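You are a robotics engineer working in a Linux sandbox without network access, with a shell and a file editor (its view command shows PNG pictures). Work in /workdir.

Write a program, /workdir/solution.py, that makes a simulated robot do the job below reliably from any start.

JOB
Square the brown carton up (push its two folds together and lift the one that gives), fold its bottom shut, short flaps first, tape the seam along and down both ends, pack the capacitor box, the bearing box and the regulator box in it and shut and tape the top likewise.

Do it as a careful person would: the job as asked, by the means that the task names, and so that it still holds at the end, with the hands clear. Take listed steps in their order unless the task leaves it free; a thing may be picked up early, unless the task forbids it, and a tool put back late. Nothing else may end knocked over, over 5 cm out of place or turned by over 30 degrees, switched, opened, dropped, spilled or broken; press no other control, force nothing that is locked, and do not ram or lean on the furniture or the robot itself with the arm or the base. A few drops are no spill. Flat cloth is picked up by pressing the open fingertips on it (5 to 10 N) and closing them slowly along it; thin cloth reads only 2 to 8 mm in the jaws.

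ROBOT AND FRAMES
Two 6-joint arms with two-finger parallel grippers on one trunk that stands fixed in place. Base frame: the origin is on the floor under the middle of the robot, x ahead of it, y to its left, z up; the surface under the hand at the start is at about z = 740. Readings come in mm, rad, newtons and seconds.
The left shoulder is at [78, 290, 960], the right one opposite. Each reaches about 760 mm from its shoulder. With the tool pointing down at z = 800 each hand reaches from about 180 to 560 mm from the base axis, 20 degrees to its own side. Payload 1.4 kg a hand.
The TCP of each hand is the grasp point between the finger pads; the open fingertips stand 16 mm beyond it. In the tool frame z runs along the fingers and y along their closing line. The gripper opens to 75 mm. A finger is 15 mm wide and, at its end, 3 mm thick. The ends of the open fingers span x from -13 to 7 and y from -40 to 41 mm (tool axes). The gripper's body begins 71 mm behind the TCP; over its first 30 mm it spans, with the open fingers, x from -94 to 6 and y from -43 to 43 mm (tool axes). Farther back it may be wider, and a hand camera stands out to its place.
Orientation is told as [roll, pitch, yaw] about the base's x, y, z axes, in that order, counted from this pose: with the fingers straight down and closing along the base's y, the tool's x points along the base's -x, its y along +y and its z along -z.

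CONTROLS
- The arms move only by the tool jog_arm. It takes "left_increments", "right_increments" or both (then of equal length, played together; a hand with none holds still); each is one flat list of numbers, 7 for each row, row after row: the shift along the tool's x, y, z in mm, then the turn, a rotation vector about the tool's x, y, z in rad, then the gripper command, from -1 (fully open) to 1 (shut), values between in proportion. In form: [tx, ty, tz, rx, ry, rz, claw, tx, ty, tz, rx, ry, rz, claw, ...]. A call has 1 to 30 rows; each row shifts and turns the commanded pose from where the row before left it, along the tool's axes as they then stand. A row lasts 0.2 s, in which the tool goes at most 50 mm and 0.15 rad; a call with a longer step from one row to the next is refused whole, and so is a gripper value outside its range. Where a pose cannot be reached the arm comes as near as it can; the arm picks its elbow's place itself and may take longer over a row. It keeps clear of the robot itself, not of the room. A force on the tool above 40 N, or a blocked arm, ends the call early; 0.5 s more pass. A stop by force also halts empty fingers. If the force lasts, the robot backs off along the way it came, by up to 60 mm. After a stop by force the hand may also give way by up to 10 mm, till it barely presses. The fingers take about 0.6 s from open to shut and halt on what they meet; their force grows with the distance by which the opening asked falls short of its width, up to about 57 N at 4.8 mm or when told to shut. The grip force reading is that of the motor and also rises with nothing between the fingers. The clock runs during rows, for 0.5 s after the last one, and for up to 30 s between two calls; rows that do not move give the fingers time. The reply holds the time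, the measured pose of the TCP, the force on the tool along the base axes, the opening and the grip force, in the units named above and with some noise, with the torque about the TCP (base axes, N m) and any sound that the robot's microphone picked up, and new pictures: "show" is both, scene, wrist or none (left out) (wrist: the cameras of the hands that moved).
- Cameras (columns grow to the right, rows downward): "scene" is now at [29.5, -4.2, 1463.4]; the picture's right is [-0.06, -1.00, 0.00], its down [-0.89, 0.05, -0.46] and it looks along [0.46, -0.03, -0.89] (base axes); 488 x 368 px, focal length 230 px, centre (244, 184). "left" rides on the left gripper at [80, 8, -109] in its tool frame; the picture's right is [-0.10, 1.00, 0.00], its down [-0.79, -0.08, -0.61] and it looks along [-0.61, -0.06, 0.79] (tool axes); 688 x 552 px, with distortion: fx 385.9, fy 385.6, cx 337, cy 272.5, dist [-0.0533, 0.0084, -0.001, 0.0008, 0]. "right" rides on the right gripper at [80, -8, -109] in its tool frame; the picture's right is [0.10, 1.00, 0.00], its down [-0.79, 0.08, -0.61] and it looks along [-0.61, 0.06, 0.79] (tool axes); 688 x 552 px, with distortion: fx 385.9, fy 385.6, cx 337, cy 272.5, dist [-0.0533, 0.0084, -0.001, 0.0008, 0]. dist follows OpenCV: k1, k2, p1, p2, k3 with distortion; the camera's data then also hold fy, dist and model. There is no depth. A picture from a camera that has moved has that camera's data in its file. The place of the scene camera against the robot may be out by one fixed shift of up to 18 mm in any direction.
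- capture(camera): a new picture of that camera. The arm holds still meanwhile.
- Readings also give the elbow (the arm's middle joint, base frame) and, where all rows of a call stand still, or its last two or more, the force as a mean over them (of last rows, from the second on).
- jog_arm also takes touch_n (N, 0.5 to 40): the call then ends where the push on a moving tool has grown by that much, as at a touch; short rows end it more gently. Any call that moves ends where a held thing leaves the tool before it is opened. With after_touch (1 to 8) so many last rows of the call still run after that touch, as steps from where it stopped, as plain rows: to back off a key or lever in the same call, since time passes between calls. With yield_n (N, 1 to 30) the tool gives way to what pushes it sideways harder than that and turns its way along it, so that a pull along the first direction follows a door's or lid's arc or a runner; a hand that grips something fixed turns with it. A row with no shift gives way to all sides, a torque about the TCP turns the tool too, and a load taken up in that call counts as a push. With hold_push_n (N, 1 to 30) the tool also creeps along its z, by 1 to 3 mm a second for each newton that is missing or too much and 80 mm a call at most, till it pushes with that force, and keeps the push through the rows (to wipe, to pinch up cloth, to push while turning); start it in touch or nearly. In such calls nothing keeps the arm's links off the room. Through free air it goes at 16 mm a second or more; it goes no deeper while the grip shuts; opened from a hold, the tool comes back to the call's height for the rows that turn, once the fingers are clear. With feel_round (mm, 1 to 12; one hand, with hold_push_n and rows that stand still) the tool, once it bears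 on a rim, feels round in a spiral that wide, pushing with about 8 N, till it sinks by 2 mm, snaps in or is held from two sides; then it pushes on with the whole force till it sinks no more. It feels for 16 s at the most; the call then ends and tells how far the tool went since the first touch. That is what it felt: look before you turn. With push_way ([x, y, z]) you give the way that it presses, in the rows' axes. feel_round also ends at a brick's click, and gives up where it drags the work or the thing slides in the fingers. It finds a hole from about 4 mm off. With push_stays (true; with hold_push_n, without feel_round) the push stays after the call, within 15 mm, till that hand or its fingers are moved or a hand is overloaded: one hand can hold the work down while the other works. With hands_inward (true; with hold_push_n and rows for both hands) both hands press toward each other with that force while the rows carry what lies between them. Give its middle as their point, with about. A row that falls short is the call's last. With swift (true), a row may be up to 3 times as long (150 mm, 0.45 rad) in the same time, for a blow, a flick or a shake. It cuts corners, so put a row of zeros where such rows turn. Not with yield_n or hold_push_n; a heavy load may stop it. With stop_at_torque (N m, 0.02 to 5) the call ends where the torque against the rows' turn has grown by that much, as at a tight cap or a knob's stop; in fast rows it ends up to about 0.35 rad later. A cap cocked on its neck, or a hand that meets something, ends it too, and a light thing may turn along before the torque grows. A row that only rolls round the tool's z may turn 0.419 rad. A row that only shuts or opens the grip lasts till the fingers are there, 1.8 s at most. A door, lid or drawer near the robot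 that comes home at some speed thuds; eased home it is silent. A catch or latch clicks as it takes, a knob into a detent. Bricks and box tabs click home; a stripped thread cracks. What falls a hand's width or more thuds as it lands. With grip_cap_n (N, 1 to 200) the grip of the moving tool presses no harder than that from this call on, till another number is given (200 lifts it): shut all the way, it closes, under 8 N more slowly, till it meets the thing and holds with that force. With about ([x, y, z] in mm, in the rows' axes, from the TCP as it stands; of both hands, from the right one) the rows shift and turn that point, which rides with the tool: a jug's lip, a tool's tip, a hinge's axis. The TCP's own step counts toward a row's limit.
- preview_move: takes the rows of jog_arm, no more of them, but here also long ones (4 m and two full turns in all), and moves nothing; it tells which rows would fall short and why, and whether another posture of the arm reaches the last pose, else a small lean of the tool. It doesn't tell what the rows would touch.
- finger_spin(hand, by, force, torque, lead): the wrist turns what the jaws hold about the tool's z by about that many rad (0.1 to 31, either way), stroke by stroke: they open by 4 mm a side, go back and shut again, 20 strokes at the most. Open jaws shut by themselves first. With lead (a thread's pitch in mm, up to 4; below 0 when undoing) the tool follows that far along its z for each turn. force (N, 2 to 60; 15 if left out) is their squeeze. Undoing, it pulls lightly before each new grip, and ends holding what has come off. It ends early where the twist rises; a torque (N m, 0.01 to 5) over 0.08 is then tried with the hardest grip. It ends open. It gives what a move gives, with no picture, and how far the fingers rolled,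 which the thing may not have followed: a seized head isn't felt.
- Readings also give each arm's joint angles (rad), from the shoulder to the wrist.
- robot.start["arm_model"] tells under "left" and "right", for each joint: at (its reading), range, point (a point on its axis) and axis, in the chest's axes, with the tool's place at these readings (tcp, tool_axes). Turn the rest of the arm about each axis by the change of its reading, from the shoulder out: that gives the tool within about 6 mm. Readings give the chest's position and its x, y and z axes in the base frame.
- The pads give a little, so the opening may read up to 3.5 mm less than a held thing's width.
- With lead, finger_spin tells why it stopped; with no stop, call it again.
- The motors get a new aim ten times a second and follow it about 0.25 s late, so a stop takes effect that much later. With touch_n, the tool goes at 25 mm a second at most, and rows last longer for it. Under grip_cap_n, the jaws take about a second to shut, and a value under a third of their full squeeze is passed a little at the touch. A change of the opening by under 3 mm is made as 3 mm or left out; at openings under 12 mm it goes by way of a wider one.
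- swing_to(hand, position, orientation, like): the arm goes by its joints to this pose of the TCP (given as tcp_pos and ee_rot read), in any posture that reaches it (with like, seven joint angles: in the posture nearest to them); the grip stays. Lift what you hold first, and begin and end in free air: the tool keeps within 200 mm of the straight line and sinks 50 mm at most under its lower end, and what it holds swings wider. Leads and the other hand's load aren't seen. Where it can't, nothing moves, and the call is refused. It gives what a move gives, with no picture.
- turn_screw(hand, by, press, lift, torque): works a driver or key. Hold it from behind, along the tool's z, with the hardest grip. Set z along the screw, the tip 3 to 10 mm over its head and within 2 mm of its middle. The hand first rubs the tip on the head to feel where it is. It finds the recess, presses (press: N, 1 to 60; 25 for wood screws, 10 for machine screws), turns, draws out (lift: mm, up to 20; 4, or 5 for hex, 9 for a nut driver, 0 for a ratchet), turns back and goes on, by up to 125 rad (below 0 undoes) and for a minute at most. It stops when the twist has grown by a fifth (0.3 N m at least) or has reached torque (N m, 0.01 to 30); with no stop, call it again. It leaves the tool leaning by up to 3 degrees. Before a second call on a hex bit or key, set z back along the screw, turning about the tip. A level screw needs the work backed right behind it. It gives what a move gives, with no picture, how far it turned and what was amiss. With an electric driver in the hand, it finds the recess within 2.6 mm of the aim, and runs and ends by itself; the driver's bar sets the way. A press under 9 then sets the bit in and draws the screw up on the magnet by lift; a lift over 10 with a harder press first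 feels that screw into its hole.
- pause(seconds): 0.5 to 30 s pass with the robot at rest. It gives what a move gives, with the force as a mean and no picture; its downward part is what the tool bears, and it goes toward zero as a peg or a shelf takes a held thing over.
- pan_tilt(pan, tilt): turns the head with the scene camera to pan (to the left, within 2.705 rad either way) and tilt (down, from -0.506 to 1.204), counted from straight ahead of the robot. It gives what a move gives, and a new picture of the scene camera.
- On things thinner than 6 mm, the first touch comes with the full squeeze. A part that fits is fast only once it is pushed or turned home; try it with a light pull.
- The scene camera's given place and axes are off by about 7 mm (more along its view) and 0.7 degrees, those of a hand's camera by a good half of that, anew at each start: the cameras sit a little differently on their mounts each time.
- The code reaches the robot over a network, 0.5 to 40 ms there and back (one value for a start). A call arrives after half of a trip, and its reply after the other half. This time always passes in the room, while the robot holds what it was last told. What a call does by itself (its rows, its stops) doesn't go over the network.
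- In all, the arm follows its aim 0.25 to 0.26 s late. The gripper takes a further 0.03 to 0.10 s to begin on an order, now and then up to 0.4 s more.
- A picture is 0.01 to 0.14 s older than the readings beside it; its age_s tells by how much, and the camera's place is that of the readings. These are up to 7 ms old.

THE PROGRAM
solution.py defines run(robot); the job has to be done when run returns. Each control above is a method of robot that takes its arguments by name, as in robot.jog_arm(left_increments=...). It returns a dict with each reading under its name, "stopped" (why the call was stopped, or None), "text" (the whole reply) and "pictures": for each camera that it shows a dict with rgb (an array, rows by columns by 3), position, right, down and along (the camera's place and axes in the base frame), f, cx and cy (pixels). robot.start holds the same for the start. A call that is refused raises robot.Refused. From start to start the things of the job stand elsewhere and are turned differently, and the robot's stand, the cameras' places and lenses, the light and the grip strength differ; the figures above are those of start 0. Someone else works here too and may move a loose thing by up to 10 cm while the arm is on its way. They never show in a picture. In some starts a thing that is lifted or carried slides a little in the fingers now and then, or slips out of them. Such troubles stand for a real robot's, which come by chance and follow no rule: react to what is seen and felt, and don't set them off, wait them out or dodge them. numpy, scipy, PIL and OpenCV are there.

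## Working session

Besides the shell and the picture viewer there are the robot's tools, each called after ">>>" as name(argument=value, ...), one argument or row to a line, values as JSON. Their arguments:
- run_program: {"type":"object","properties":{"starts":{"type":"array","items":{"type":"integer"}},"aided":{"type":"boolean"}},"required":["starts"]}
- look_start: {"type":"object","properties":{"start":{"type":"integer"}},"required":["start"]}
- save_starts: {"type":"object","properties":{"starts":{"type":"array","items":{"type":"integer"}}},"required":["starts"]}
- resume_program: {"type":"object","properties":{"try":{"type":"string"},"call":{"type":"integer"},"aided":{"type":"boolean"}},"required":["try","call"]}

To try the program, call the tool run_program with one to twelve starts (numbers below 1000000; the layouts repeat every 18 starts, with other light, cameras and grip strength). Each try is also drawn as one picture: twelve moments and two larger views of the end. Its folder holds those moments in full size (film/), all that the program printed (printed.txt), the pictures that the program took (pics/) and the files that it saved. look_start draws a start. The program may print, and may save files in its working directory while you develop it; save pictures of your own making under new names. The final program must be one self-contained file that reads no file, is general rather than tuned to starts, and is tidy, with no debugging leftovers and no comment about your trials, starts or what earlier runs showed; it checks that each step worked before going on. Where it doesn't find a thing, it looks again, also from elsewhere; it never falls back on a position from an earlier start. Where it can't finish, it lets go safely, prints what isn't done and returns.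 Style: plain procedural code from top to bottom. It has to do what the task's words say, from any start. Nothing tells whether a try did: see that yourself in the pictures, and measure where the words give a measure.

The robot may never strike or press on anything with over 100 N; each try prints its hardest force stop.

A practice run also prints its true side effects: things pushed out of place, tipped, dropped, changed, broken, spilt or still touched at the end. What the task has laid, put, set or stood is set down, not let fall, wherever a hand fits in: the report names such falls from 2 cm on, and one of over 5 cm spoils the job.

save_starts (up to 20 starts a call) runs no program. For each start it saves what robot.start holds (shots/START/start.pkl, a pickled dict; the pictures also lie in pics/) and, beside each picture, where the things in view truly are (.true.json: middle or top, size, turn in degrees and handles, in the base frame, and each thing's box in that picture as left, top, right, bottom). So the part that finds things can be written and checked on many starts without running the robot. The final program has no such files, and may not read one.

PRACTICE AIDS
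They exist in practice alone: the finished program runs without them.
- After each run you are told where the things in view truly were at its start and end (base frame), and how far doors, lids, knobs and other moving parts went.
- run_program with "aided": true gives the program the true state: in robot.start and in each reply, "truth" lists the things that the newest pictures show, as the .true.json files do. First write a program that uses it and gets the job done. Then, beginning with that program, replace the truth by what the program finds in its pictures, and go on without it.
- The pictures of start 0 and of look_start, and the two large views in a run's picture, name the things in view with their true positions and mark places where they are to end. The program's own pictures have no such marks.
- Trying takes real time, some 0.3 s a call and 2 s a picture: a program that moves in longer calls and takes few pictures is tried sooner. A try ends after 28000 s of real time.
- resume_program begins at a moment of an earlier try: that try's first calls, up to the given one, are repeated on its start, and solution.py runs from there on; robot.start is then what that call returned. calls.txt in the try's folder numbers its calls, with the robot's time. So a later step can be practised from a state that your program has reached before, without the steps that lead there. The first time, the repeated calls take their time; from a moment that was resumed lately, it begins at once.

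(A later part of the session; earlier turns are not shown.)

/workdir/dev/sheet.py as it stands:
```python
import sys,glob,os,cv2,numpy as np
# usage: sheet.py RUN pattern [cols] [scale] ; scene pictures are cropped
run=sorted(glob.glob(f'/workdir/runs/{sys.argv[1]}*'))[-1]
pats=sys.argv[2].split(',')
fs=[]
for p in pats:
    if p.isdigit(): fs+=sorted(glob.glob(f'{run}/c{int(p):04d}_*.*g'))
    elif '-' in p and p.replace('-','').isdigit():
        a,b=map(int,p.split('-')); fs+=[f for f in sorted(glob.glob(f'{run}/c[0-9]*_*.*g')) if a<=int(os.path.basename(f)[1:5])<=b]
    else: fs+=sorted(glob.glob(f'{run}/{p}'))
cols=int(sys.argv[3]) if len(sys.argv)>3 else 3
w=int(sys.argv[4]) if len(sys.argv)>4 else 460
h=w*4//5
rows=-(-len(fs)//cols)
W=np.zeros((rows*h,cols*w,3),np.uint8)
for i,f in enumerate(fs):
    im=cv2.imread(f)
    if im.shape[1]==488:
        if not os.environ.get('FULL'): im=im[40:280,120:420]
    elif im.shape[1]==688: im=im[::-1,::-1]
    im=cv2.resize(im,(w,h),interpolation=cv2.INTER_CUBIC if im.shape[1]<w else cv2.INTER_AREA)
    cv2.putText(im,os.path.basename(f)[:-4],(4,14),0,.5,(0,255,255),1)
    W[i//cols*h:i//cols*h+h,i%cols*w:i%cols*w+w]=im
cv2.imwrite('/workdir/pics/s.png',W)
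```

```bash
cd /workdir && ./l ; python3 dev/sheet.py 033 2-200 3 460
```

```text
/workdir/runs/033_start17
144 moved w=87 bf=2 bl=107 br=107 [425. -85. 867.] u [ 0.54 -0.84 -0.  ] v [-0.  0. -1.]
148 -20 w=87 bl=106 br=106 [424. -85. 866.] u [ 0.54 -0.84  0.  ] v [-0. -0. -1.]
    [ 2.5 -0.5  1.9] [ 0.1 -0.5  0.6]
149 0 w=87 bl=106 br=106 [423. -85. 866.] u [ 0.54 -0.84  0.  ] v [ 0. -0. -1.]
    [ 8.1 -1.7  1.7] [-2.3 -2.1 -0.2]
150 20 w=87 bb=9 bf=13 bl=106 br=106 [427. -87. 866.] u [ 0.6 -0.8  0. ] v [ 0. -0. -1.]
    [9.2 1.6 4. ] [-6.7 -4.  -0.4]
151 40 w=87 bb=14 bf=16 bl=106 br=106 [427. -87. 866.] u [ 0.6 -0.8  0. ] v [ 0. -0. -1.]
    [7.8 5.  4.3] [-9.5 -5.3  0.2]
152 60 w=87 bb=16 bf=21 bl=106 br=106 tb=2 [429. -86. 866.] u [ 0.6 -0.8  0. ] v [ 0. -0. -1.]
    [8.3 3.7 6.7] [-12.6  -5.1   1.6]
153 80 w=87 bb=27 bf=28 bl=106 br=106 tb=6 tf=-4 [432. -83. 866.] u [ 0.6 -0.8  0. ] v [ 0. -0. -1.]
    [8.4 4.2 8.2] [-10.4  -5.6   7.1]
154 90 w=87 bb=32 bf=30 bl=106 br=106 tb=7 tf=-6 [434. -82. 866.] u [ 0.6 -0.8  0. ] v [-0. -0. -1.]
    [5.6 4.5 8.9] [-8.5 -3.6 11.5]
157 both w=87 bb=41 bf=32 bl=106 br=106 tf=2 [426. -87. 866.] u [ 0.6 -0.8  0. ] v [ 0.  0. -1.]
160 held w=87 bb=20 bf=14 bl=96 br=104 [ 389. -165.  867.] u [ 0.95 -0.3   0.  ] v [ 0.    0.01 -1.  ]
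162  r [ 261.4 -493.4  765.1] lag [-1.24 -2.84  4.1 ] [-0.6  0.3  0.3] F [-1.5 -1.6  4.4] gap 74.9
163  r [ 263.8 -494.1  764. ] lag [ 1.16 -3.54  3.  ] [-0.4 -0.3 -0.6] F [-1.2  0.1  2.1] gap 22.0
{'name': 'red tape gun', 'centre': [306.0, -460.0, 769.0], 'size': [307.0, 125.0, 58.0], 'yaw': 25.0, 'tilt': 0, 'foot_top_z': [740.0, 798.0], 'handles': [[228.0, -515.0, 769.0]]}
165  r [ 254.4 -489.8  897.5] lag [ -8.24   0.76 -13.5 ] [-0.   3.3 -0.2] F [ 0.5  0.5 -5.2] gap 22.0
[-0.18, 0.2, 0.01] {'name': 'red tape gun', 'centre': [295.0, -457.0, 892.0], 'size': [307.0, 125.0, 58.0], 'yaw': 26.0, 'tilt': 9, 'foot_top_z': [838.0, 947.0], 'handles': [[220.0, -513.0, 907.0]]}
166  roller [ 533. -253.  947.] F [-6.5  1.2 -8.5] gap 22.0 ([6.0, -2.0, -7.0], [-87.0, -16.0, 6.0])
167  w=87 bb=20 bf=14 bl=96 br=104 [ 399. -157.  866.] u [ 0.99 -0.11  0.  ] v [ 0. -0. -1.]
```

View /workdir/pics/s.png

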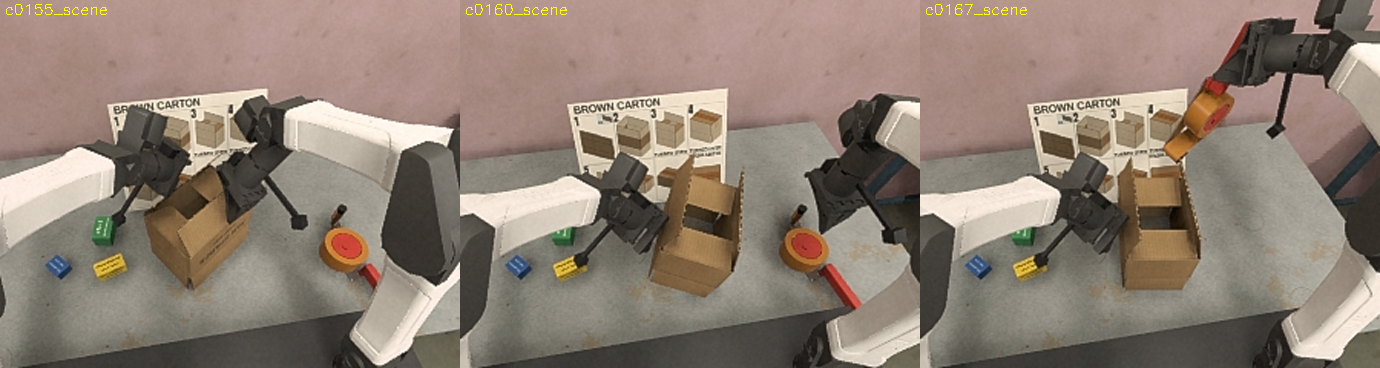

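```bash
cd /workdir; ls; ls dev runs | head -100; cat mk; cat l
```

```text
__pycache__
dev
kin0.py
l
pics
runs
shots
solution.py
start0
tab.py
dev:
dry.py
e1.py
e10.py
e11.py
e12.py
e13.py
e14.py
e15.py
e2.py
e3.py
e4.py
e5.py
e6.py
e7.py
e8.py
e9.py
kin.py
lib.py
lib0.py
mk
s1.py
sheet.py
steps.py
util.py

runs:
002_start1
003_start0
004_start17
005_start17
006_start17
007_start17
008_start17
009_start17
010_start17
011_start17
012_start17
013_start17
014_start17
015_start17
016_start13
017_start17
018_start17
019_start17
020_start17
021_start17
022_start17
023_start17
024_start17
025_start17
026_start17
027_start17
028_start17
029_start17
030_start16
031_start17
032_start17
033_start17
#!/bin/bash
d=$(ls -d /workdir/runs/${1:-}* | tail -1); echo $d; cat $d/log.txtcat: mk: No such file or directory
```

```bash
cd /workdir/dev; cat kin.py; cat lib.py
```

```text
import numpy as np
from scipy.spatial.transform import Rotation

DOWN = np.diag([-1.0, 1.0, -1.0])
SIDE = {"left": 1.0, "right": -1.0}
JOINT_LOW = np.array([-2.583, -1.535, 0.035, -1.535, 0.035, -2.059])
JOINT_HIGH = np.array([3.019, 2.059, 3.054, 1.535, 3.106, 2.059])


def rot(axis, angle):
    axis = np.asarray(axis, float)
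    return Rotation.from_rotvec(axis / np.linalg.norm(axis) * angle).as_matrix()


def rx(a):
    c, s = np.cos(a), np.sin(a)
    return np.array([[1, 0, 0], [0, c, -s], [0, s, c]])


def ry(a):
    c, s = np.cos(a), np.sin(a)
    return np.array([[c, 0, s], [0, 1, 0], [-s, 0, c]])


def rz(a):
    c, s = np.cos(a), np.sin(a)
    return np.array([[c, -s, 0], [s, c, 0], [0, 0, 1]])


FWD = np.array([[0, 0, 1.0], [0, 1, 0], [-1, 0, 0]])


def fk(hand, q, links=False):
    s = SIDE[hand]
    R = rz(-s * q[0])
    p1 = np.array([60, 300 * s, 960.0]) + R @ [20, 0, 0]
    R = R @ ry(q[1])
    p2 = p1 + R @ [0, 0, 264]
    R = R @ ry(q[2] - np.pi / 2)
    p3 = p2 + R @ [245, 0, 60]
    R = R @ ry(q[3])
    p4 = p3 + R @ [74, 0, 0]
    R = R @ rz(s * (q[4] - np.pi / 2)) @ rx(-s * q[5])
    p = p4 + R @ [166.3, 0, -44]
    if links:
        return p, R @ FWD, np.array([p1, p2, p3, p4])
    return p, R @ FWD


def ik(hand, p, R):
    s = SIDE[hand]
    w = np.asarray(p, float) - R @ [44, 0, 166.3] - [60, 300 * s, 960]
    az = np.arctan2(w[1], w[0])
    M = rz(-az) @ R @ FWD.T
    yaw = np.arcsin(np.clip(M[1, 0], -1, 1))
    pitch = np.arctan2(-M[2, 0], M[0, 0])
    roll = np.arctan2(-M[1, 2], M[1, 1])
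    r = np.hypot(w[0], w[1]) - 20 - 74 * np.cos(pitch)
    h = w[2] + 74 * np.sin(pitch)
    d = np.hypot(r, h)
    a, b = 264.0, np.hypot(245, 60)
    c = (d * d - a * a - b * b) / (2 * a * b)
    bend = np.arccos(np.clip(c, -1, 1))
    q2 = np.arctan2(r, h) - np.arctan2(b * np.sin(bend), a + b * np.cos(bend))
    q3 = bend + np.arctan2(60, 245)
    q = np.array([-s * az, q2, q3, pitch - q2 - q3 + np.pi / 2, np.pi / 2 + s * yaw, -s * roll])
    margin = min((q - JOINT_LOW).min(), (JOINT_HIGH - q).min(), (a + b - d) / 100)
    return q, margin


def jacobian(hand, q):
    p, R = fk(hand, q)
    J = np.zeros((6, 6))
    for i in range(6):
        p2, R2 = fk(hand, q + 1e-5 * np.eye(6)[i])
        W = R2 @ R.T
        J[:, i] = np.r_[(p2 - p) / 1000, W[2, 1], W[0, 2], W[1, 0]] / 1e-5
    return J

import pickle, time, os, cv2
np.set_printoptions(precision=2, suppress=True, linewidth=200)
D = np.radians
TABLE = 740.0
X, Y, Z = np.eye(3)
S = {"aim": {}, "claw": {"left": -1.0, "right": -1.0}, "n": 0, "truth": {}}
ROBOT = []


def V(*a):
    return np.array(a, float)


def unit(v):
    return np.asarray(v, float) / np.linalg.norm(v)


def rotvec(R):
    return Rotation.from_matrix(R).as_rotvec()


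def turn(v):
    return Rotation.from_rotvec(v).as_matrix()


def axes(z, x):
    z = unit(z)
    x = unit(np.asarray(x, float) - z * (z @ x))
    return np.column_stack([x, np.cross(z, x), z])


def pose(h):
    e = S["r"][h + "_ee_rot"]
    return np.array(S["r"][h + "_tcp_pos"], float), rz(e[2]) @ ry(e[1]) @ rx(e[0]) @ DOWN


def force(h):
    return np.array(S["r"][h + "_ft_force"])


def joints(h):
    return np.delete(S["r"][h + "_joint angles"], 2)


def call(name, ends=None, **kw):
    r = getattr(ROBOT[0], name)(**kw)
    S["n"] += 1
    if "out of reach" in r["text"]:
        r["stopped"] = "reach"
    S["r"] = {**S["r"], **{k: v for k, v in r.items() if k != "pictures"}}
    if "truth" in r:
        S["truth"] = {t["name"].replace("brown carton ", ""): t for t in r["truth"]}
        if any(k.endswith("wall") for k in S["truth"]):
            S["theta"] = D(wall())
    if r.get("pictures"):
        for c, p in r["pictures"].items():
            cv2.imwrite(f"c{S['n']:04d}_{c}.png", p["rgb"][:, :, ::-1])
    S["lastname"] = name
    for h in ends or ():
        S["aim"][h] = pose(h) if r["stopped"] else ends[h]
    with open("states.pkl", "ab") as f:
        pickle.dump((S["n"], name, S, {c: {k: v for k, v in p.items() if k != 'rgb'} for c, p in (r.get("pictures") or {}).items()}), f)
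    return r


def begin(robot, run=None, n=None):
    ROBOT[:] = [robot]
    if run:
        with open(f"/workdir/runs/{run}/states.pkl", "rb") as f:
            while True:
                k, _, s, _ = pickle.load(f)
                if k == n:
                    S.update(s)
                    return
    S["r"] = {k: v for k, v in robot.start.items() if k not in ("pictures", "arm_model")}
    S["truth"] = {t["name"].replace("brown carton ", ""): t for t in robot.start.get("truth", [])}
    for h in SIDE:
        S["aim"][h] = pose(h)


def move(left=None, right=None, step=40.0, spin=0.13, claw=None, **kw):
    paths = {h: (w if isinstance(w, list) else [w]) for h, w in (("left", left), ("right", right)) if w is not None}
    for h in paths:
        if claw is not None:
            S["claw"][h] = claw
    rows = {h: [] for h in paths}
    ends = {h: [] for h in paths}
    at = {h: S["aim"][h] for h in paths}
    for i in range(max(len(w) for w in paths.values())):
        to = {h: w[min(i, len(w) - 1)] for h, w in paths.items()}
        n = max(1, *(int(np.ceil(max(np.linalg.norm(to[h][0] - at[h][0]) / step, np.linalg.norm(rotvec(at[h][1].T @ to[h][1])) / spin))) for h in paths))
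        for h in paths:
            p, R = at[h]
            dp, dr = (to[h][0] - p) / n, rotvec(R.T @ to[h][1]) / n
            for _ in range(n):
                rows[h].append([*(R.T @ dp), *dr, S["claw"][h]])
                p, R = p + dp, R @ turn(dr)
                ends[h].append((p, R))
            at[h] = (p, R)
    for h in paths:
        m = min(ends[h], key=lambda e: ik(h, *e)[1])
        if ik(h, *m)[1] < 0.01:
            raise RuntimeError(f"reach {h} {m[0]} {ik(h, *m)}")
    total = len(next(iter(rows.values())))
    for i in range(0, total, 30):
        r = call("jog_arm", **{h + "_increments": [float(x) for row in rows[h][i:i + 30] for x in row] for h in paths}, ends={h: ends[h][i:i + 30][-1] for h in paths}, **kw)
        std = ('tcp_pos', 'ee_rot', '_ft_', 'finger_', 'joint angles', 'elbow', 'chest', 'head', 'time', 'joints allow', 'pictures', 'stops so far', 'mean force')
        extra = [l for l in r["text"].split("\n") if not any(s in l.split(':')[0] for s in std)]
        if extra:
            print("  ##", S["n"], extra)
        if r["stopped"]:
            return r["stopped"]


def grip(h, claw, **kw):
    move(**{h: S["aim"][h]}, claw=claw, **kw)
    return S["r"][h + "_finger_gap"]


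def tell(*hands, tag=""):
    for h in hands:
        p, R = pose(h)
        print(S["n"], tag, h[0], p, "lag", p - S["aim"][h][0], np.degrees(rotvec(R @ S["aim"][h][1].T)).round(1), "F", force(h), "gap", S["r"][h + "_finger_gap"])


def snap(*cams):
    out = [call("capture", camera=c)["pictures"][c] for c in cams or ("scene",)]
    return out[0]


def angles(tag=""):
    T = S["truth"]
    c = T.get("inside")
    print(S["n"], tag, "t", S["r"]["time"], " ".join("".join(w[0] for w in k.split()) + f"={t['now']:.0f}" for k, t in T.items() if "now" in t), c and (c["top"], c["yaw"]))


PARK = {h: (V(230, 520 * s, 980), rz(s * D(50)) @ DOWN) for h, s in SIDE.items()}


def joint_path(h, a, b, n=None):
    qa, (qb, m) = ik(h, *a)[0], ik(h, *b)
    if m < 0.01:
        raise RuntimeError(f"reach {h} {b[0]} {qb} {m}")
    return [fk(h, qa + (qb - qa) * t) for t in np.linspace(0, 1, n + 1)[1:]]


def travel(left=None, right=None, step=40.0, spin=0.13, **kw):
    goal = {h: g for h, g in (("left", left), ("right", right)) if g is not None}
    n = 1
    for h, g in goal.items():
        w = [S["aim"][h]] + joint_path(h, S["aim"][h], g, 12)
        n = max(n, *(int(12.3 * max(np.linalg.norm(b[0] - a[0]) / step, np.linalg.norm(rotvec(a[1].T @ b[1])) / spin)) + 1 for a, b in zip(w, w[1:])))
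    return move(**{h: joint_path(h, S["aim"][h], g, n) for h, g in goal.items()}, step=step, spin=spin, **kw)


TIP = V(0, 0, 16)


def P(p, R, z=None):
    p = np.array(p, float)
    if z is not None:
        p[2] = z
    return p - R @ TIP, R


LOG = open("log.txt", "a", buffering=1) if "/runs/" in os.getcwd() else None
_print = print
def print(*a):
    _print(*a, file=LOG)

STIFF = V(80, 80, 80, 10, 10, 10)


def loaded(h, pR, F, at=TIP, M=(0, 0, 0)):
    p, R = pR
    q = ik(h, p, R)[0]
    return fk(h, q + jacobian(h, q).T @ np.r_[F, np.cross(R @ at, F) / 1000 + M] / STIFF)


def tip(h):
    p, R = pose(h)
    return p + R @ TIP


def quiet():
    call("pan_tilt", pan=2.5, tilt=-0.4)


def wall():
    T = S["truth"]
    for k in ("left wall", "right wall"):
        if k in T:
            return T[k]["now"]
    return 180 - T.get("back wall", {"now": 180})["now"]


def guarded(f):
    def run(robot):
        try:
            f(robot)
        except Exception:
            import traceback
            print(traceback.format_exc()[-900:])
    return run


def project(pic, pts):
    c = (np.asarray(pts, float) - pic["position"]) @ np.column_stack([pic["right"], pic["down"], pic["along"]])
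    x, y = c[..., 0] / c[..., 2], c[..., 1] / c[..., 2]
    k1, k2, p1, p2, k3 = pic.get("dist", np.zeros(5))
    r = x * x + y * y
    g = 1 + r * (k1 + r * (k2 + r * k3))
    x, y = x * g + 2 * p1 * x * y + p2 * (r + 2 * x * x), y * g + p1 * (r + 2 * y * y) + 2 * p2 * x * y
    return np.stack([pic["cx"] + pic["f"] * x, pic["cy"] + pic.get("fy", pic["f"]) * y], -1)


def walls(theta):
    """carton frame x: left->right, y: bottom->top, z: front->back. name: middle on the inner face, along, outward, half length, half height"""
    d = V(np.cos(theta), 0, np.sin(theta))
    n = V(np.sin(theta), 0, -np.cos(theta))
    return {"front": (-75 * d, X, -Z, 110, 50.3), "back": (75 * d, X, Z, 110, 50.3), "left": (-110 * X, d, -n, 75, 46.8), "right": (110 * X, d, n, 75, 46.8)}


def true_carton(T=None):
    T = T or S["truth"]
    th = None
    for k in ("left wall", "right wall", "back wall"):
        if k in T:
            th = D(T[k]["now"] if k != "back wall" else 180 - T[k]["now"])
    if th is None:
        th = S.get("theta", np.pi / 2)
    S["theta"] = th
    A, B = [], []
    for k, (m, a, n, hl, hh) in walls(th).items():
        t = T.get("brown carton" if k == "front" else k + " wall")
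        if t:
            A.append(m + 1.75 * n); B.append(t["centre"])
            if "axis" in t:
                A.append(m + 1.75 * n - 100 * Y); B.append(V(*t["centre"]) + 100 * V(*t["axis"]))
        for e, s in (("top", 1), ("bottom", -1)):
            t = T.get(f"{k} {e} flap")
            if t:
                p = m + 1.75 * n + s * hh * Y
                A.append(p); B.append(t["pivot"])
                A.append(p + 100 * np.cross(s * Y, -n)); B.append(V(*t["pivot"]) + 100 * V(*t["axis"]))
                A.append(p + 38.4 * (s * Y * np.cos(D(t["now"])) - n * np.sin(D(t["now"])))); B.append(t["centre"])
    if len(A) < 3:
        return None
    A, B = np.array(A), np.array(B, float)
    R = Rotation.align_vectors(B - B.mean(0), A - A.mean(0))[0].as_matrix()
    return B.mean(0) - R @ A.mean(0), R, th


def angles(tag=""):
    T = S["truth"]
    c = true_carton()
    print(S["n"], tag, f"w={wall():.0f}", " ".join(sorted("".join(w[0] for w in k.split()[1::-1]) + f"={t['now']:.0f}" for k, t in T.items() if "flap" in k and abs(t['now']) > 1.5)), *((c[0].round(), 'u', c[1][:, 0], 'v', c[1][:, 1]) if c else ()))


def see(tag="", *cams):
    snap(*cams)
    angles(tag)
    return true_carton()
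```

```bash
cd /workdir/dev; cat steps.py; echo ------; cat e10.py; echo ------; cat e12.py; echo ------; cat e14.py; echo -----; cat e15.py
```

```text
def lean(u, t):
    return axes(-Z * np.cos(D(t)) + u * np.sin(D(t)), np.cross(u, Z))


def square(goal=V(430, -60, 740)):
    travel((V(330, 200, 900), DOWN), (V(380, -250, 900), DOWN), claw=1)
    T = S['truth']
    u = rz(D(T['inside']['yaw'])) @ X; c = V(*T['inside']['top']) + 45 * np.cross(Z, u)
    L = c - 110 * u; Rf = c + 260 * u
    travel(P(L - 15 * u, lean(u, 20), 810), P(Rf + 15 * u, lean(u, 0), 810))
    move(P(L - 15 * u, lean(u, 20), 734), P(Rf + 15 * u, lean(u, 0), 736), step=20)
    move(P(L + 3 * u, lean(u, 20), 734), P(Rf - 12 * u, lean(u, 0), 738), step=10)
    ws = []
    for t in np.linspace(0, 1, 6):
        ut = unit(u * (1 - t) - Y * t); ct = c * (1 - t) + goal * t
        ws.append((loaded('left', P(ct - 110 * ut, lean(ut, 20), 738), 6 * ut), loaded('right', P(ct + 260 * ut, lean(ut, 0), 740), -6 * ut)))
    move([w[0] for w in ws], [w[1] for w in ws], step=15)
    u = -Y
    a, b = tip('left'), tip('right')
    angles('slid'); print(a, b)
    for F, th, tl in ((8, 2, 20), (12, 14, 20), (25, 14, 20), (15, 18, 20), (10, 25, 25), (6, 35, 30), (4, 45, 40), (3, 60, 50), (2, 75, 62), (3, 90, 62), (3, 105, 62), (3, 120, 62), (3, 132, 62), (0, 110, 62), (0, 90, 62), (0, 70, 55), (0, 50, 40)):
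        q = b + 150 * u * (np.cos(D(th)) - 1) + 150 * Z * (np.sin(D(th)) - np.sin(D(2)))
        st = move(loaded('left', P(a, lean(u, tl)), F * u - 4 * Z), loaded('right', P(q, lean(u, -min(max(th - 20, 0) * .25, 15))), F * unit(a - q)), step=10, spin=.06)
        if th in (18, 90, 120, 132): print(F, th, tip('left'), tip('right'), force('left'), force('right'), wall())
    move(P(a - 40 * u + 60 * Z, lean(u, 30)), P(q + 40 * u + 100 * Z, lean(u, 0)))
    return see('squared')


def stand(goal=V(380, -60, 740)):
    c, C, th = true_carton()
    u, v, w = C.T
    m = walls(th)['back'][0] + V(0, -100, 1.75)
    g = c + C @ m
    R = axes(v * np.cos(D(15)) - Z * np.sin(D(15)), u)
    travel(PARK['left'], (g - 70 * v + 60 * Z, R), claw=-1)
    move(right=[(g - 60 * v + 15 * Z, R), (g, R)], step=20); tell('right')
    grip('right', 1); see('pinched'); snap('right')
    G = goal + 127 * Z + rot(-u, D(90)) @ C @ m
    for t in (.33, .66, 1):
        move(right=(g + (G - g) * t + 25 * Z * np.sin(t * 2.2) + 30 * Z * np.sin(t * np.pi), rot(-u, D(78) * t) @ R), step=20, spin=.08); angles()
    move(right=(G, S['aim']['right'][1]), step=8); see(); tell('right')
    grip('right', -1); move(right=(G + V(-30, 0, 80), rot(-u, D(60)) @ R)); return see('stood')


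def hinge(name, end='bottom', cc=None):
    c, C, th = cc or true_carton()
    m, a, n, hl, hh = walls(th)[name]
    s = 1 if end == 'top' else -1
    return c + C @ (m + 1.75 * n + s * hh * Y), C @ a, C @ n, s * C[:, 1]


ROLLER = V(141.5, -50.5, 0)


def gunpose(roller, s, lam):
    gx = -Z * np.cos(D(lam)) - s * np.sin(D(lam)); gy = -s * np.cos(D(lam)) + Z * np.sin(D(lam))
    G = np.column_stack([gx, gy, np.cross(gx, gy)]); o = roller - G @ ROLLER
    return o + G @ S['grasp'][0], G @ S['grasp'][1]


def take_gun(gam=0, gx=-45, off=18):
    t = S['truth']['red tape gun']; G = rz(D(t['yaw'])); o = V(*t['centre'])
    S['grasp'] = g, Rg = V(gx, -17, -8), axes(-Z * np.cos(D(gam)) + X * np.sin(D(gam)), X)
    p, R = o + G @ g, rz(D(off)) @ G @ Rg
    S['gunhome'] = p, R
    travel(right=(p + 120 * Z, R), claw=-1); move(right=(p, R), step=20); tell('right')
    grip('right', 1); tell('right'); print(S['truth']['red tape gun'])
    move(right=(p + 150 * Z, R), step=20); call('pause', seconds=1); tell('right'); print(S['r']['right_ft_torque'], S['truth']['red tape gun'])


def gun(tag=''):
    t = S['truth'].get('red tape gun'); p, R = pose('right'); G = R @ S['grasp'][1].T; o = p - G @ S['grasp'][0]
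    print(S['n'], tag, 'roller', (o + G @ ROLLER).round(), 'F', force('right'), 'gap', S['r']['right_finger_gap'], t and ((G.T @ (t['centre'] - o)).round().tolist(), (G.T @ (t['handles'][0] - o)).round().tolist()))


def within(hand, point, R, need=0.15):
    out = np.cross(unit((point - V(60, 300 * SIDE[hand], 0)) * V(1, 1, 0)), Z)
    for a in sorted(range(-60, 61, 2), key=abs):
        pR = P(point, rot(out, D(a)) @ R)
        if ik(hand, *pR)[1] > need:
            return pR
    raise RuntimeError(f'reach {hand} {point}')


def gunaim(roller, s, lam, F=(0, 0, 0)):
    p, R = gunpose(roller, s, lam); G = R @ S['grasp'][1].T
    M = np.cross(G @ (V(10, -10, -3) - S['grasp'][0]), 5.5 * Z) / 1000 + np.cross(roller - p, F) / 1000
    return loaded('right', (p, R), 5.5 * Z + F, V(0, 0, 0), M)
------
def run(robot):
    begin(robot,'021_start17',25)
    c, C, th = true_carton()
    u, v, w = C.T
    m = walls(th)['back'][0] + V(0, -105, 1.75)
    g = c + C @ m
    R = axes(v * np.cos(D(8)) - Z * np.sin(D(8)), u)
    travel(PARK['left'], (g - 30 * v + 150 * Z, R), claw=-1); move(right=(g - 50 * v + 60 * Z, R))
    move(right=[(g - 50 * v + 10 * Z, R), (g, R)], step=20); tell('right')
    grip('right', 1); angles('pinched')
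    G = V(335,-90,740) + 127 * Z + rot(-u, D(90)) @ C @ m
    for t in (.2,.4,.6,.8, 1):
        move(right=(g + (G - g) * t + 8 * Z * t + 50 * Z * np.sin(t * np.pi), rot(-u, D(80) * t) @ R), step=20, spin=.08); angles()
    move(right=(G, S['aim']['right'][1]), step=8); angles(); tell('right')
    grip('right', -1); move(right=(G + V(-20, 0, 70), rot(-u, D(55)) @ R)); travel(right=PARK['right']); see('stood')
------
def run(robot):
    begin(robot,'028_start17',69)
    def pt(al,t,F,s=0,r=62):
        h,a,n,up=hinge('right')
        nn=n*np.cos(D(al))+Z*np.sin(D(al))
        return loaded('right',P(h+s*a+r*(Z*np.cos(D(al))-n*np.sin(D(al)))+5*nn,axes(-Z*np.cos(D(t))+Y*np.sin(D(t))+X*max(0,t-30)/40,-Y)),-F*nn)
    for w in ((25,35,0),(40,35,5),(55,35,5),(70,30,5),(90,20,5),(90,20,0),(70,30,0),(45,35,0),(30,35,0),(50,35,0),(70,30,3),(90,20,5),(105,15,5),(120,5,5),(90,20,0),(55,35,0),(90,20,3),(120,5,5),(135,0,5),(150,0,5),(165,-5,5),(120,0,0),(90,15,0),(60,35,0)):
        move(right=pt(*w),step=10); angles(w); h,a,n,up=hinge('right'); d=tip('right')-h
        print('   ',force('right'),'r %.0f M %.2f'%(np.hypot(d@n,d[2]),np.cross(d,force('right'))@a/1000))
        if w[0] in (165,30,60): snap('scene')
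------
def crease(hand,name,cc,gaps=(30,11)):
    h,a,n,up=hinge(name,cc=cc); R=axes(-Z+.2*a,-a); h=h-35*a
    travel(**{hand:P(h-15*n+65*Z,R)},claw=-.6)
    move(**{hand:P(h-18*n+10*Z,R)},step=15); angles('above')
    move(**{hand:loaded(hand,P(h-15*n-28*Z,R),-4*Z)},step=10); angles('down')
    for gap in gaps:
        move(**{hand:loaded(hand,P(h-(gap/2-5)*n*.8-28*Z,R),-2*Z)},step=10,claw=1-gap/37.5,grip_cap_n=25); angles(gap); print(S['r'][hand+'_finger_force'])
    return h,n,R
def run(robot):
    begin(robot,'031_start17',107)
    for i in range(3): call('pause',seconds=10); angles()
    cc=true_carton()
    hr,nr,RR=crease('right','right',cc)
    move(right=loaded('right',pose('right'),-5*Z))
    grip('left',-1); p,R=S['aim']['left']; move([(p+60*Z,R),(p+60*Z+120*Y,R)]); angles('let go')
    def pt(al,t,F,s=0,r=62):
        h,a,n,up=hinge('left')
        nn=n*np.cos(D(al))+Z*np.sin(D(al))
        return loaded('left',P(h+s*a+r*(Z*np.cos(D(al))-n*np.sin(D(al)))+5*nn,axes(-Z*np.cos(D(t))-Y*np.sin(D(t))+X*.25,-X)),-F*nn)
    move(pt(-30,40,0),claw=1)
    for w in ((0,40,1),(20,40,3),(40,35,3),(70,25,3),(100,15,3),(60,15,0)):
        move(pt(*w),step=10); angles(w)
    hl,nl,RL=crease('left','left',true_carton(),(30,11,8)); grip('right',1-8/37.5); see('creased')
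    move(P(hl-20*nl-28*Z,RL),P(hr-20*nr-28*Z,RR),claw=-.6); angles('open'); move(P(hl-20*nl+50*Z,RL),P(hr-20*nr+50*Z,RR)); see('out')
    for i in range(3): call('pause',seconds=10); angles()
-----
def run(robot):
    begin(robot,'032_start17',139)
    c,C,th=true_carton()
    h,a,n,up=hinge('front'); RL=axes(-Z*np.cos(D(45))+a*np.sin(D(45)),-a)
    g=h-30*a+52*Z
    move(*[(S['aim'][k][0]+60*Z,ry(-.2)@S['aim'][k][1]) for k in SIDE],claw=-1)
    travel((g+65*Z,RL),(V(300,-330,1020),ry(-.5)@DOWN))
    move((g,RL)); grip('left',1,grip_cap_n=200)
    Q=rz(D(-55)-np.arctan2(a[1],a[0])); move((V(420,-80,c[2]+2)+Q@(g-c),Q@RL),step=15); angles('moved')
    grip('left',-1); move((S['aim']['left'][0]+65*Z,Q@RL))
    cc=true_carton(); u=cc[1][:,0]
    def pt(hand,al,F,r=62,s=0):
        h,a,n,up=hinge('back' if hand=='left' else 'front',cc=cc)
        nn=n*np.cos(D(al))+Z*np.sin(D(al)); t=np.interp(al,[0,90],[1,0])
        R=axes(-Z+1.0*u-.5*t*n,-u) if hand=='left' else axes(-Z-n*(.5+.3*t)-.4*u,n)
        return loaded(hand,within(hand,h+s*a+r*(Z*np.cos(D(al))-n*np.sin(D(al)))+5*nn,R),-F*nn)
    move(pt('left',-15,0,r=100,s=-12),pt('right',-15,0,r=100,s=12),claw=1)
    for al,F in ((-20,0),(0,1),(20,4),(40,5),(60,5),(80,5),(90,5)):
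        move(pt('left',al,F,s=-12),pt('right',al,F,s=12+max(0,al-40)*.4),step=10); angles(al); print('   ',force('left'),force('right'))
    snap()
    top=cc[0]+52*Z
    move(loaded('left',within('left',top-12*u+3*Z,axes(-Z+u,-u)),-3*Z),claw=-.6,step=5)
    move(loaded('left',within('left',top-12*u,axes(-Z+u,-u)),-10*Z),step=10); angles('both')
    p,R=S['aim']['right']; move(right=(p+80*Z+50*u,R)); travel(right=(V(300,-400,950),DOWN)); see('held')
    take_gun(20)
    travel(right=gunaim(top+200*u+20*Z,-u,-10)); gun(); see()
```

```bash
cd /workdir/dev; cat mk; cat dry.py; cat sheet.py; cat util.py; cat s1.py; ls ../runs/033_start17 ../runs/033_start17/* | head -60; ls ../start0 ../start0/pics ../shots/17 ../shots/17/pics
```

```text
#!/bin/bash
cd /workdir/dev; (cat kin.py lib.py "$@"; echo "run=guarded(run)") > ../solution.py; python3 -m py_compile ../solution.py
python3 dry.py
"""reach check of solution.py against an ideal arm; the truth stays as it was"""
import os,pickle,sys,numpy as np,json
os.makedirs('/tmp/dry',exist_ok=True); os.chdir('/tmp/dry')
g={}; exec(compile(open('/workdir/solution.py').read(),'/workdir/solution.py','exec'),g)
S=g['S']
def call(name,ends=None,**kw):
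    S['n']+=1
    for t in start['truth']:
        if 'gun' in t['name']: S['truth'].setdefault(t['name'],t)
    for h in ends or ():
        S['aim'][h]=ends[h]; S['r'][h+'_tcp_pos']=ends[h][0]
        S['r'][h+'_ee_rot']=g['Rotation'].from_matrix(ends[h][1]@g['DOWN']).as_euler('xyz')
        S['r'][h+'_joint angles']=np.insert(g['ik'](h,*ends[h])[0],2,0)
    return {'stopped':None,'text':'time: 0','pictures':start['pictures']}
g['call']=call
g['print']=lambda *a: print(*a) if len(sys.argv)>1 or 'Error' in str(a[0]) else None
K=os.environ.get('START','17'); start=pickle.load(open(f'/workdir/shots/{K}/start.pkl','rb')); start['truth']=json.load(open(f'/workdir/shots/{K}/pics/000_scene.true.json'))['things']
class R: pass
R.start=start
g['run'](R); print('dry end',S['n'])
import sys,glob,os,cv2,numpy as np
# usage: sheet.py RUN pattern [cols] [scale] ; scene pictures are cropped
run=sorted(glob.glob(f'/workdir/runs/{sys.argv[1]}*'))[-1]
pats=sys.argv[2].split(',')
fs=[]
for p in pats:
    if p.isdigit(): fs+=sorted(glob.glob(f'{run}/c{int(p):04d}_*.*g'))
    elif '-' in p and p.replace('-','').isdigit():
        a,b=map(int,p.split('-')); fs+=[f for f in sorted(glob.glob(f'{run}/c[0-9]*_*.*g')) if a<=int(os.path.basename(f)[1:5])<=b]
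    else: fs+=sorted(glob.glob(f'{run}/{p}'))
cols=int(sys.argv[3]) if len(sys.argv)>3 else 3
w=int(sys.argv[4]) if len(sys.argv)>4 else 460
h=w*4//5
rows=-(-len(fs)//cols)
W=np.zeros((rows*h,cols*w,3),np.uint8)
for i,f in enumerate(fs):
    im=cv2.imread(f)
    if im.shape[1]==488:
        if not os.environ.get('FULL'): im=im[40:280,120:420]
    elif im.shape[1]==688: im=im[::-1,::-1]
    im=cv2.resize(im,(w,h),interpolation=cv2.INTER_CUBIC if im.shape[1]<w else cv2.INTER_AREA)
    cv2.putText(im,os.path.basename(f)[:-4],(4,14),0,.5,(0,255,255),1)
    W[i//cols*h:i//cols*h+h,i%cols*w:i%cols*w+w]=im
cv2.imwrite('/workdir/pics/s.png',W)
import glob,pickle
exec(open('/workdir/dev/kin.py').read()+open('/workdir/dev/lib.py').read())
def rundir(n): return sorted(glob.glob(f'/workdir/runs/{int(n):03d}_*'))[-1]
def states(n):
    out=[]
    with open(rundir(n)+'/states.pkl','rb') as f:
        while True:
            try: out.append(pickle.load(f))
            except EOFError: return out
exec(open('util.py').read())
ROLLER=V(141.5,-50.5,0)
def gunpose(roller,s,lam):
    gx=-Z*np.cos(D(lam))-s*np.sin(D(lam)); gy=-s*np.cos(D(lam))+Z*np.sin(D(lam))
    G=np.column_stack([gx,gy,np.cross(gx,gy)]); return roller-G@ROLLER,G
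def grasp(gam,flip,gx=-55):
    return V(gx,-17,-8),axes(-Z*np.cos(D(gam))+X*np.sin(D(gam)),X*flip)
if __name__=='__main__':
  for flip in (1,-1):
   for gam in (-20,0,20,40):
    for az in (90,120,150,180):
        best=[]
        for cx in range(330,500,40):
          for cy in range(-300,151,50):
            s=rz(D(az))@X; c=V(cx,cy,0); m=9
            g,Rg=grasp(gam,flip)
            for top in (917,844):
              for d,z,lam in ((-126,-60,-20),(-126,12,-10),(0,12,20),(120,12,55),(126,-60,55),(126,-60,25)):
                o,G=gunpose(c+s*d+Z*(top+z),s,lam)
                p=o+G@g
                m=min(m,ik('right',p,G@Rg)[1],(p[0]-200)/200)
            best.append((round(m,2),cx,cy))
        best.sort(reverse=True)
        if best[0][0]>0: _print(flip,gam,az,[(float(a),b,c) for a,b,c in best[:3]],sum(b[0]>.15 for b in best))
../runs/033_start17/c0155_scene.png
../runs/033_start17/c0160_scene.png
../runs/033_start17/c0167_scene.png
../runs/033_start17/calls.txt
../runs/033_start17/film.png
../runs/033_start17/log.txt
../runs/033_start17/printed.txt
../runs/033_start17/solution.py
../runs/033_start17/states.pkl

../runs/033_start17:
c0155_scene.png
c0160_scene.png
c0167_scene.png
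calls.txt
film
film.png
log.txt
pics
printed.txt
solution.py
states.pkl

../runs/033_start17/film:
00_138s.png
01_149s.png
02_170s.png
03_179s.png
04_189s.png
05_200s.png
06_235s.png
07_249s.png
08_256s.png
09_263s.png
10_282s.png
11_282s.png

../runs/033_start17/pics:
195_scene.json
195_scene.png
200_scene.json
200_scene.png
208_scene.json
208_scene.png
../shots/17:
pics
start.pkl

../shots/17/pics:
000_left.json
000_left.png
000_left.true.json
000_right.json
000_right.png
000_right.true.json
000_scene.json
000_scene.png
000_scene.true.json

../start0:
pics

../start0/pics:
000_left.json
000_left.png
000_right.json
000_right.png
000_scene.json
000_scene.png
```

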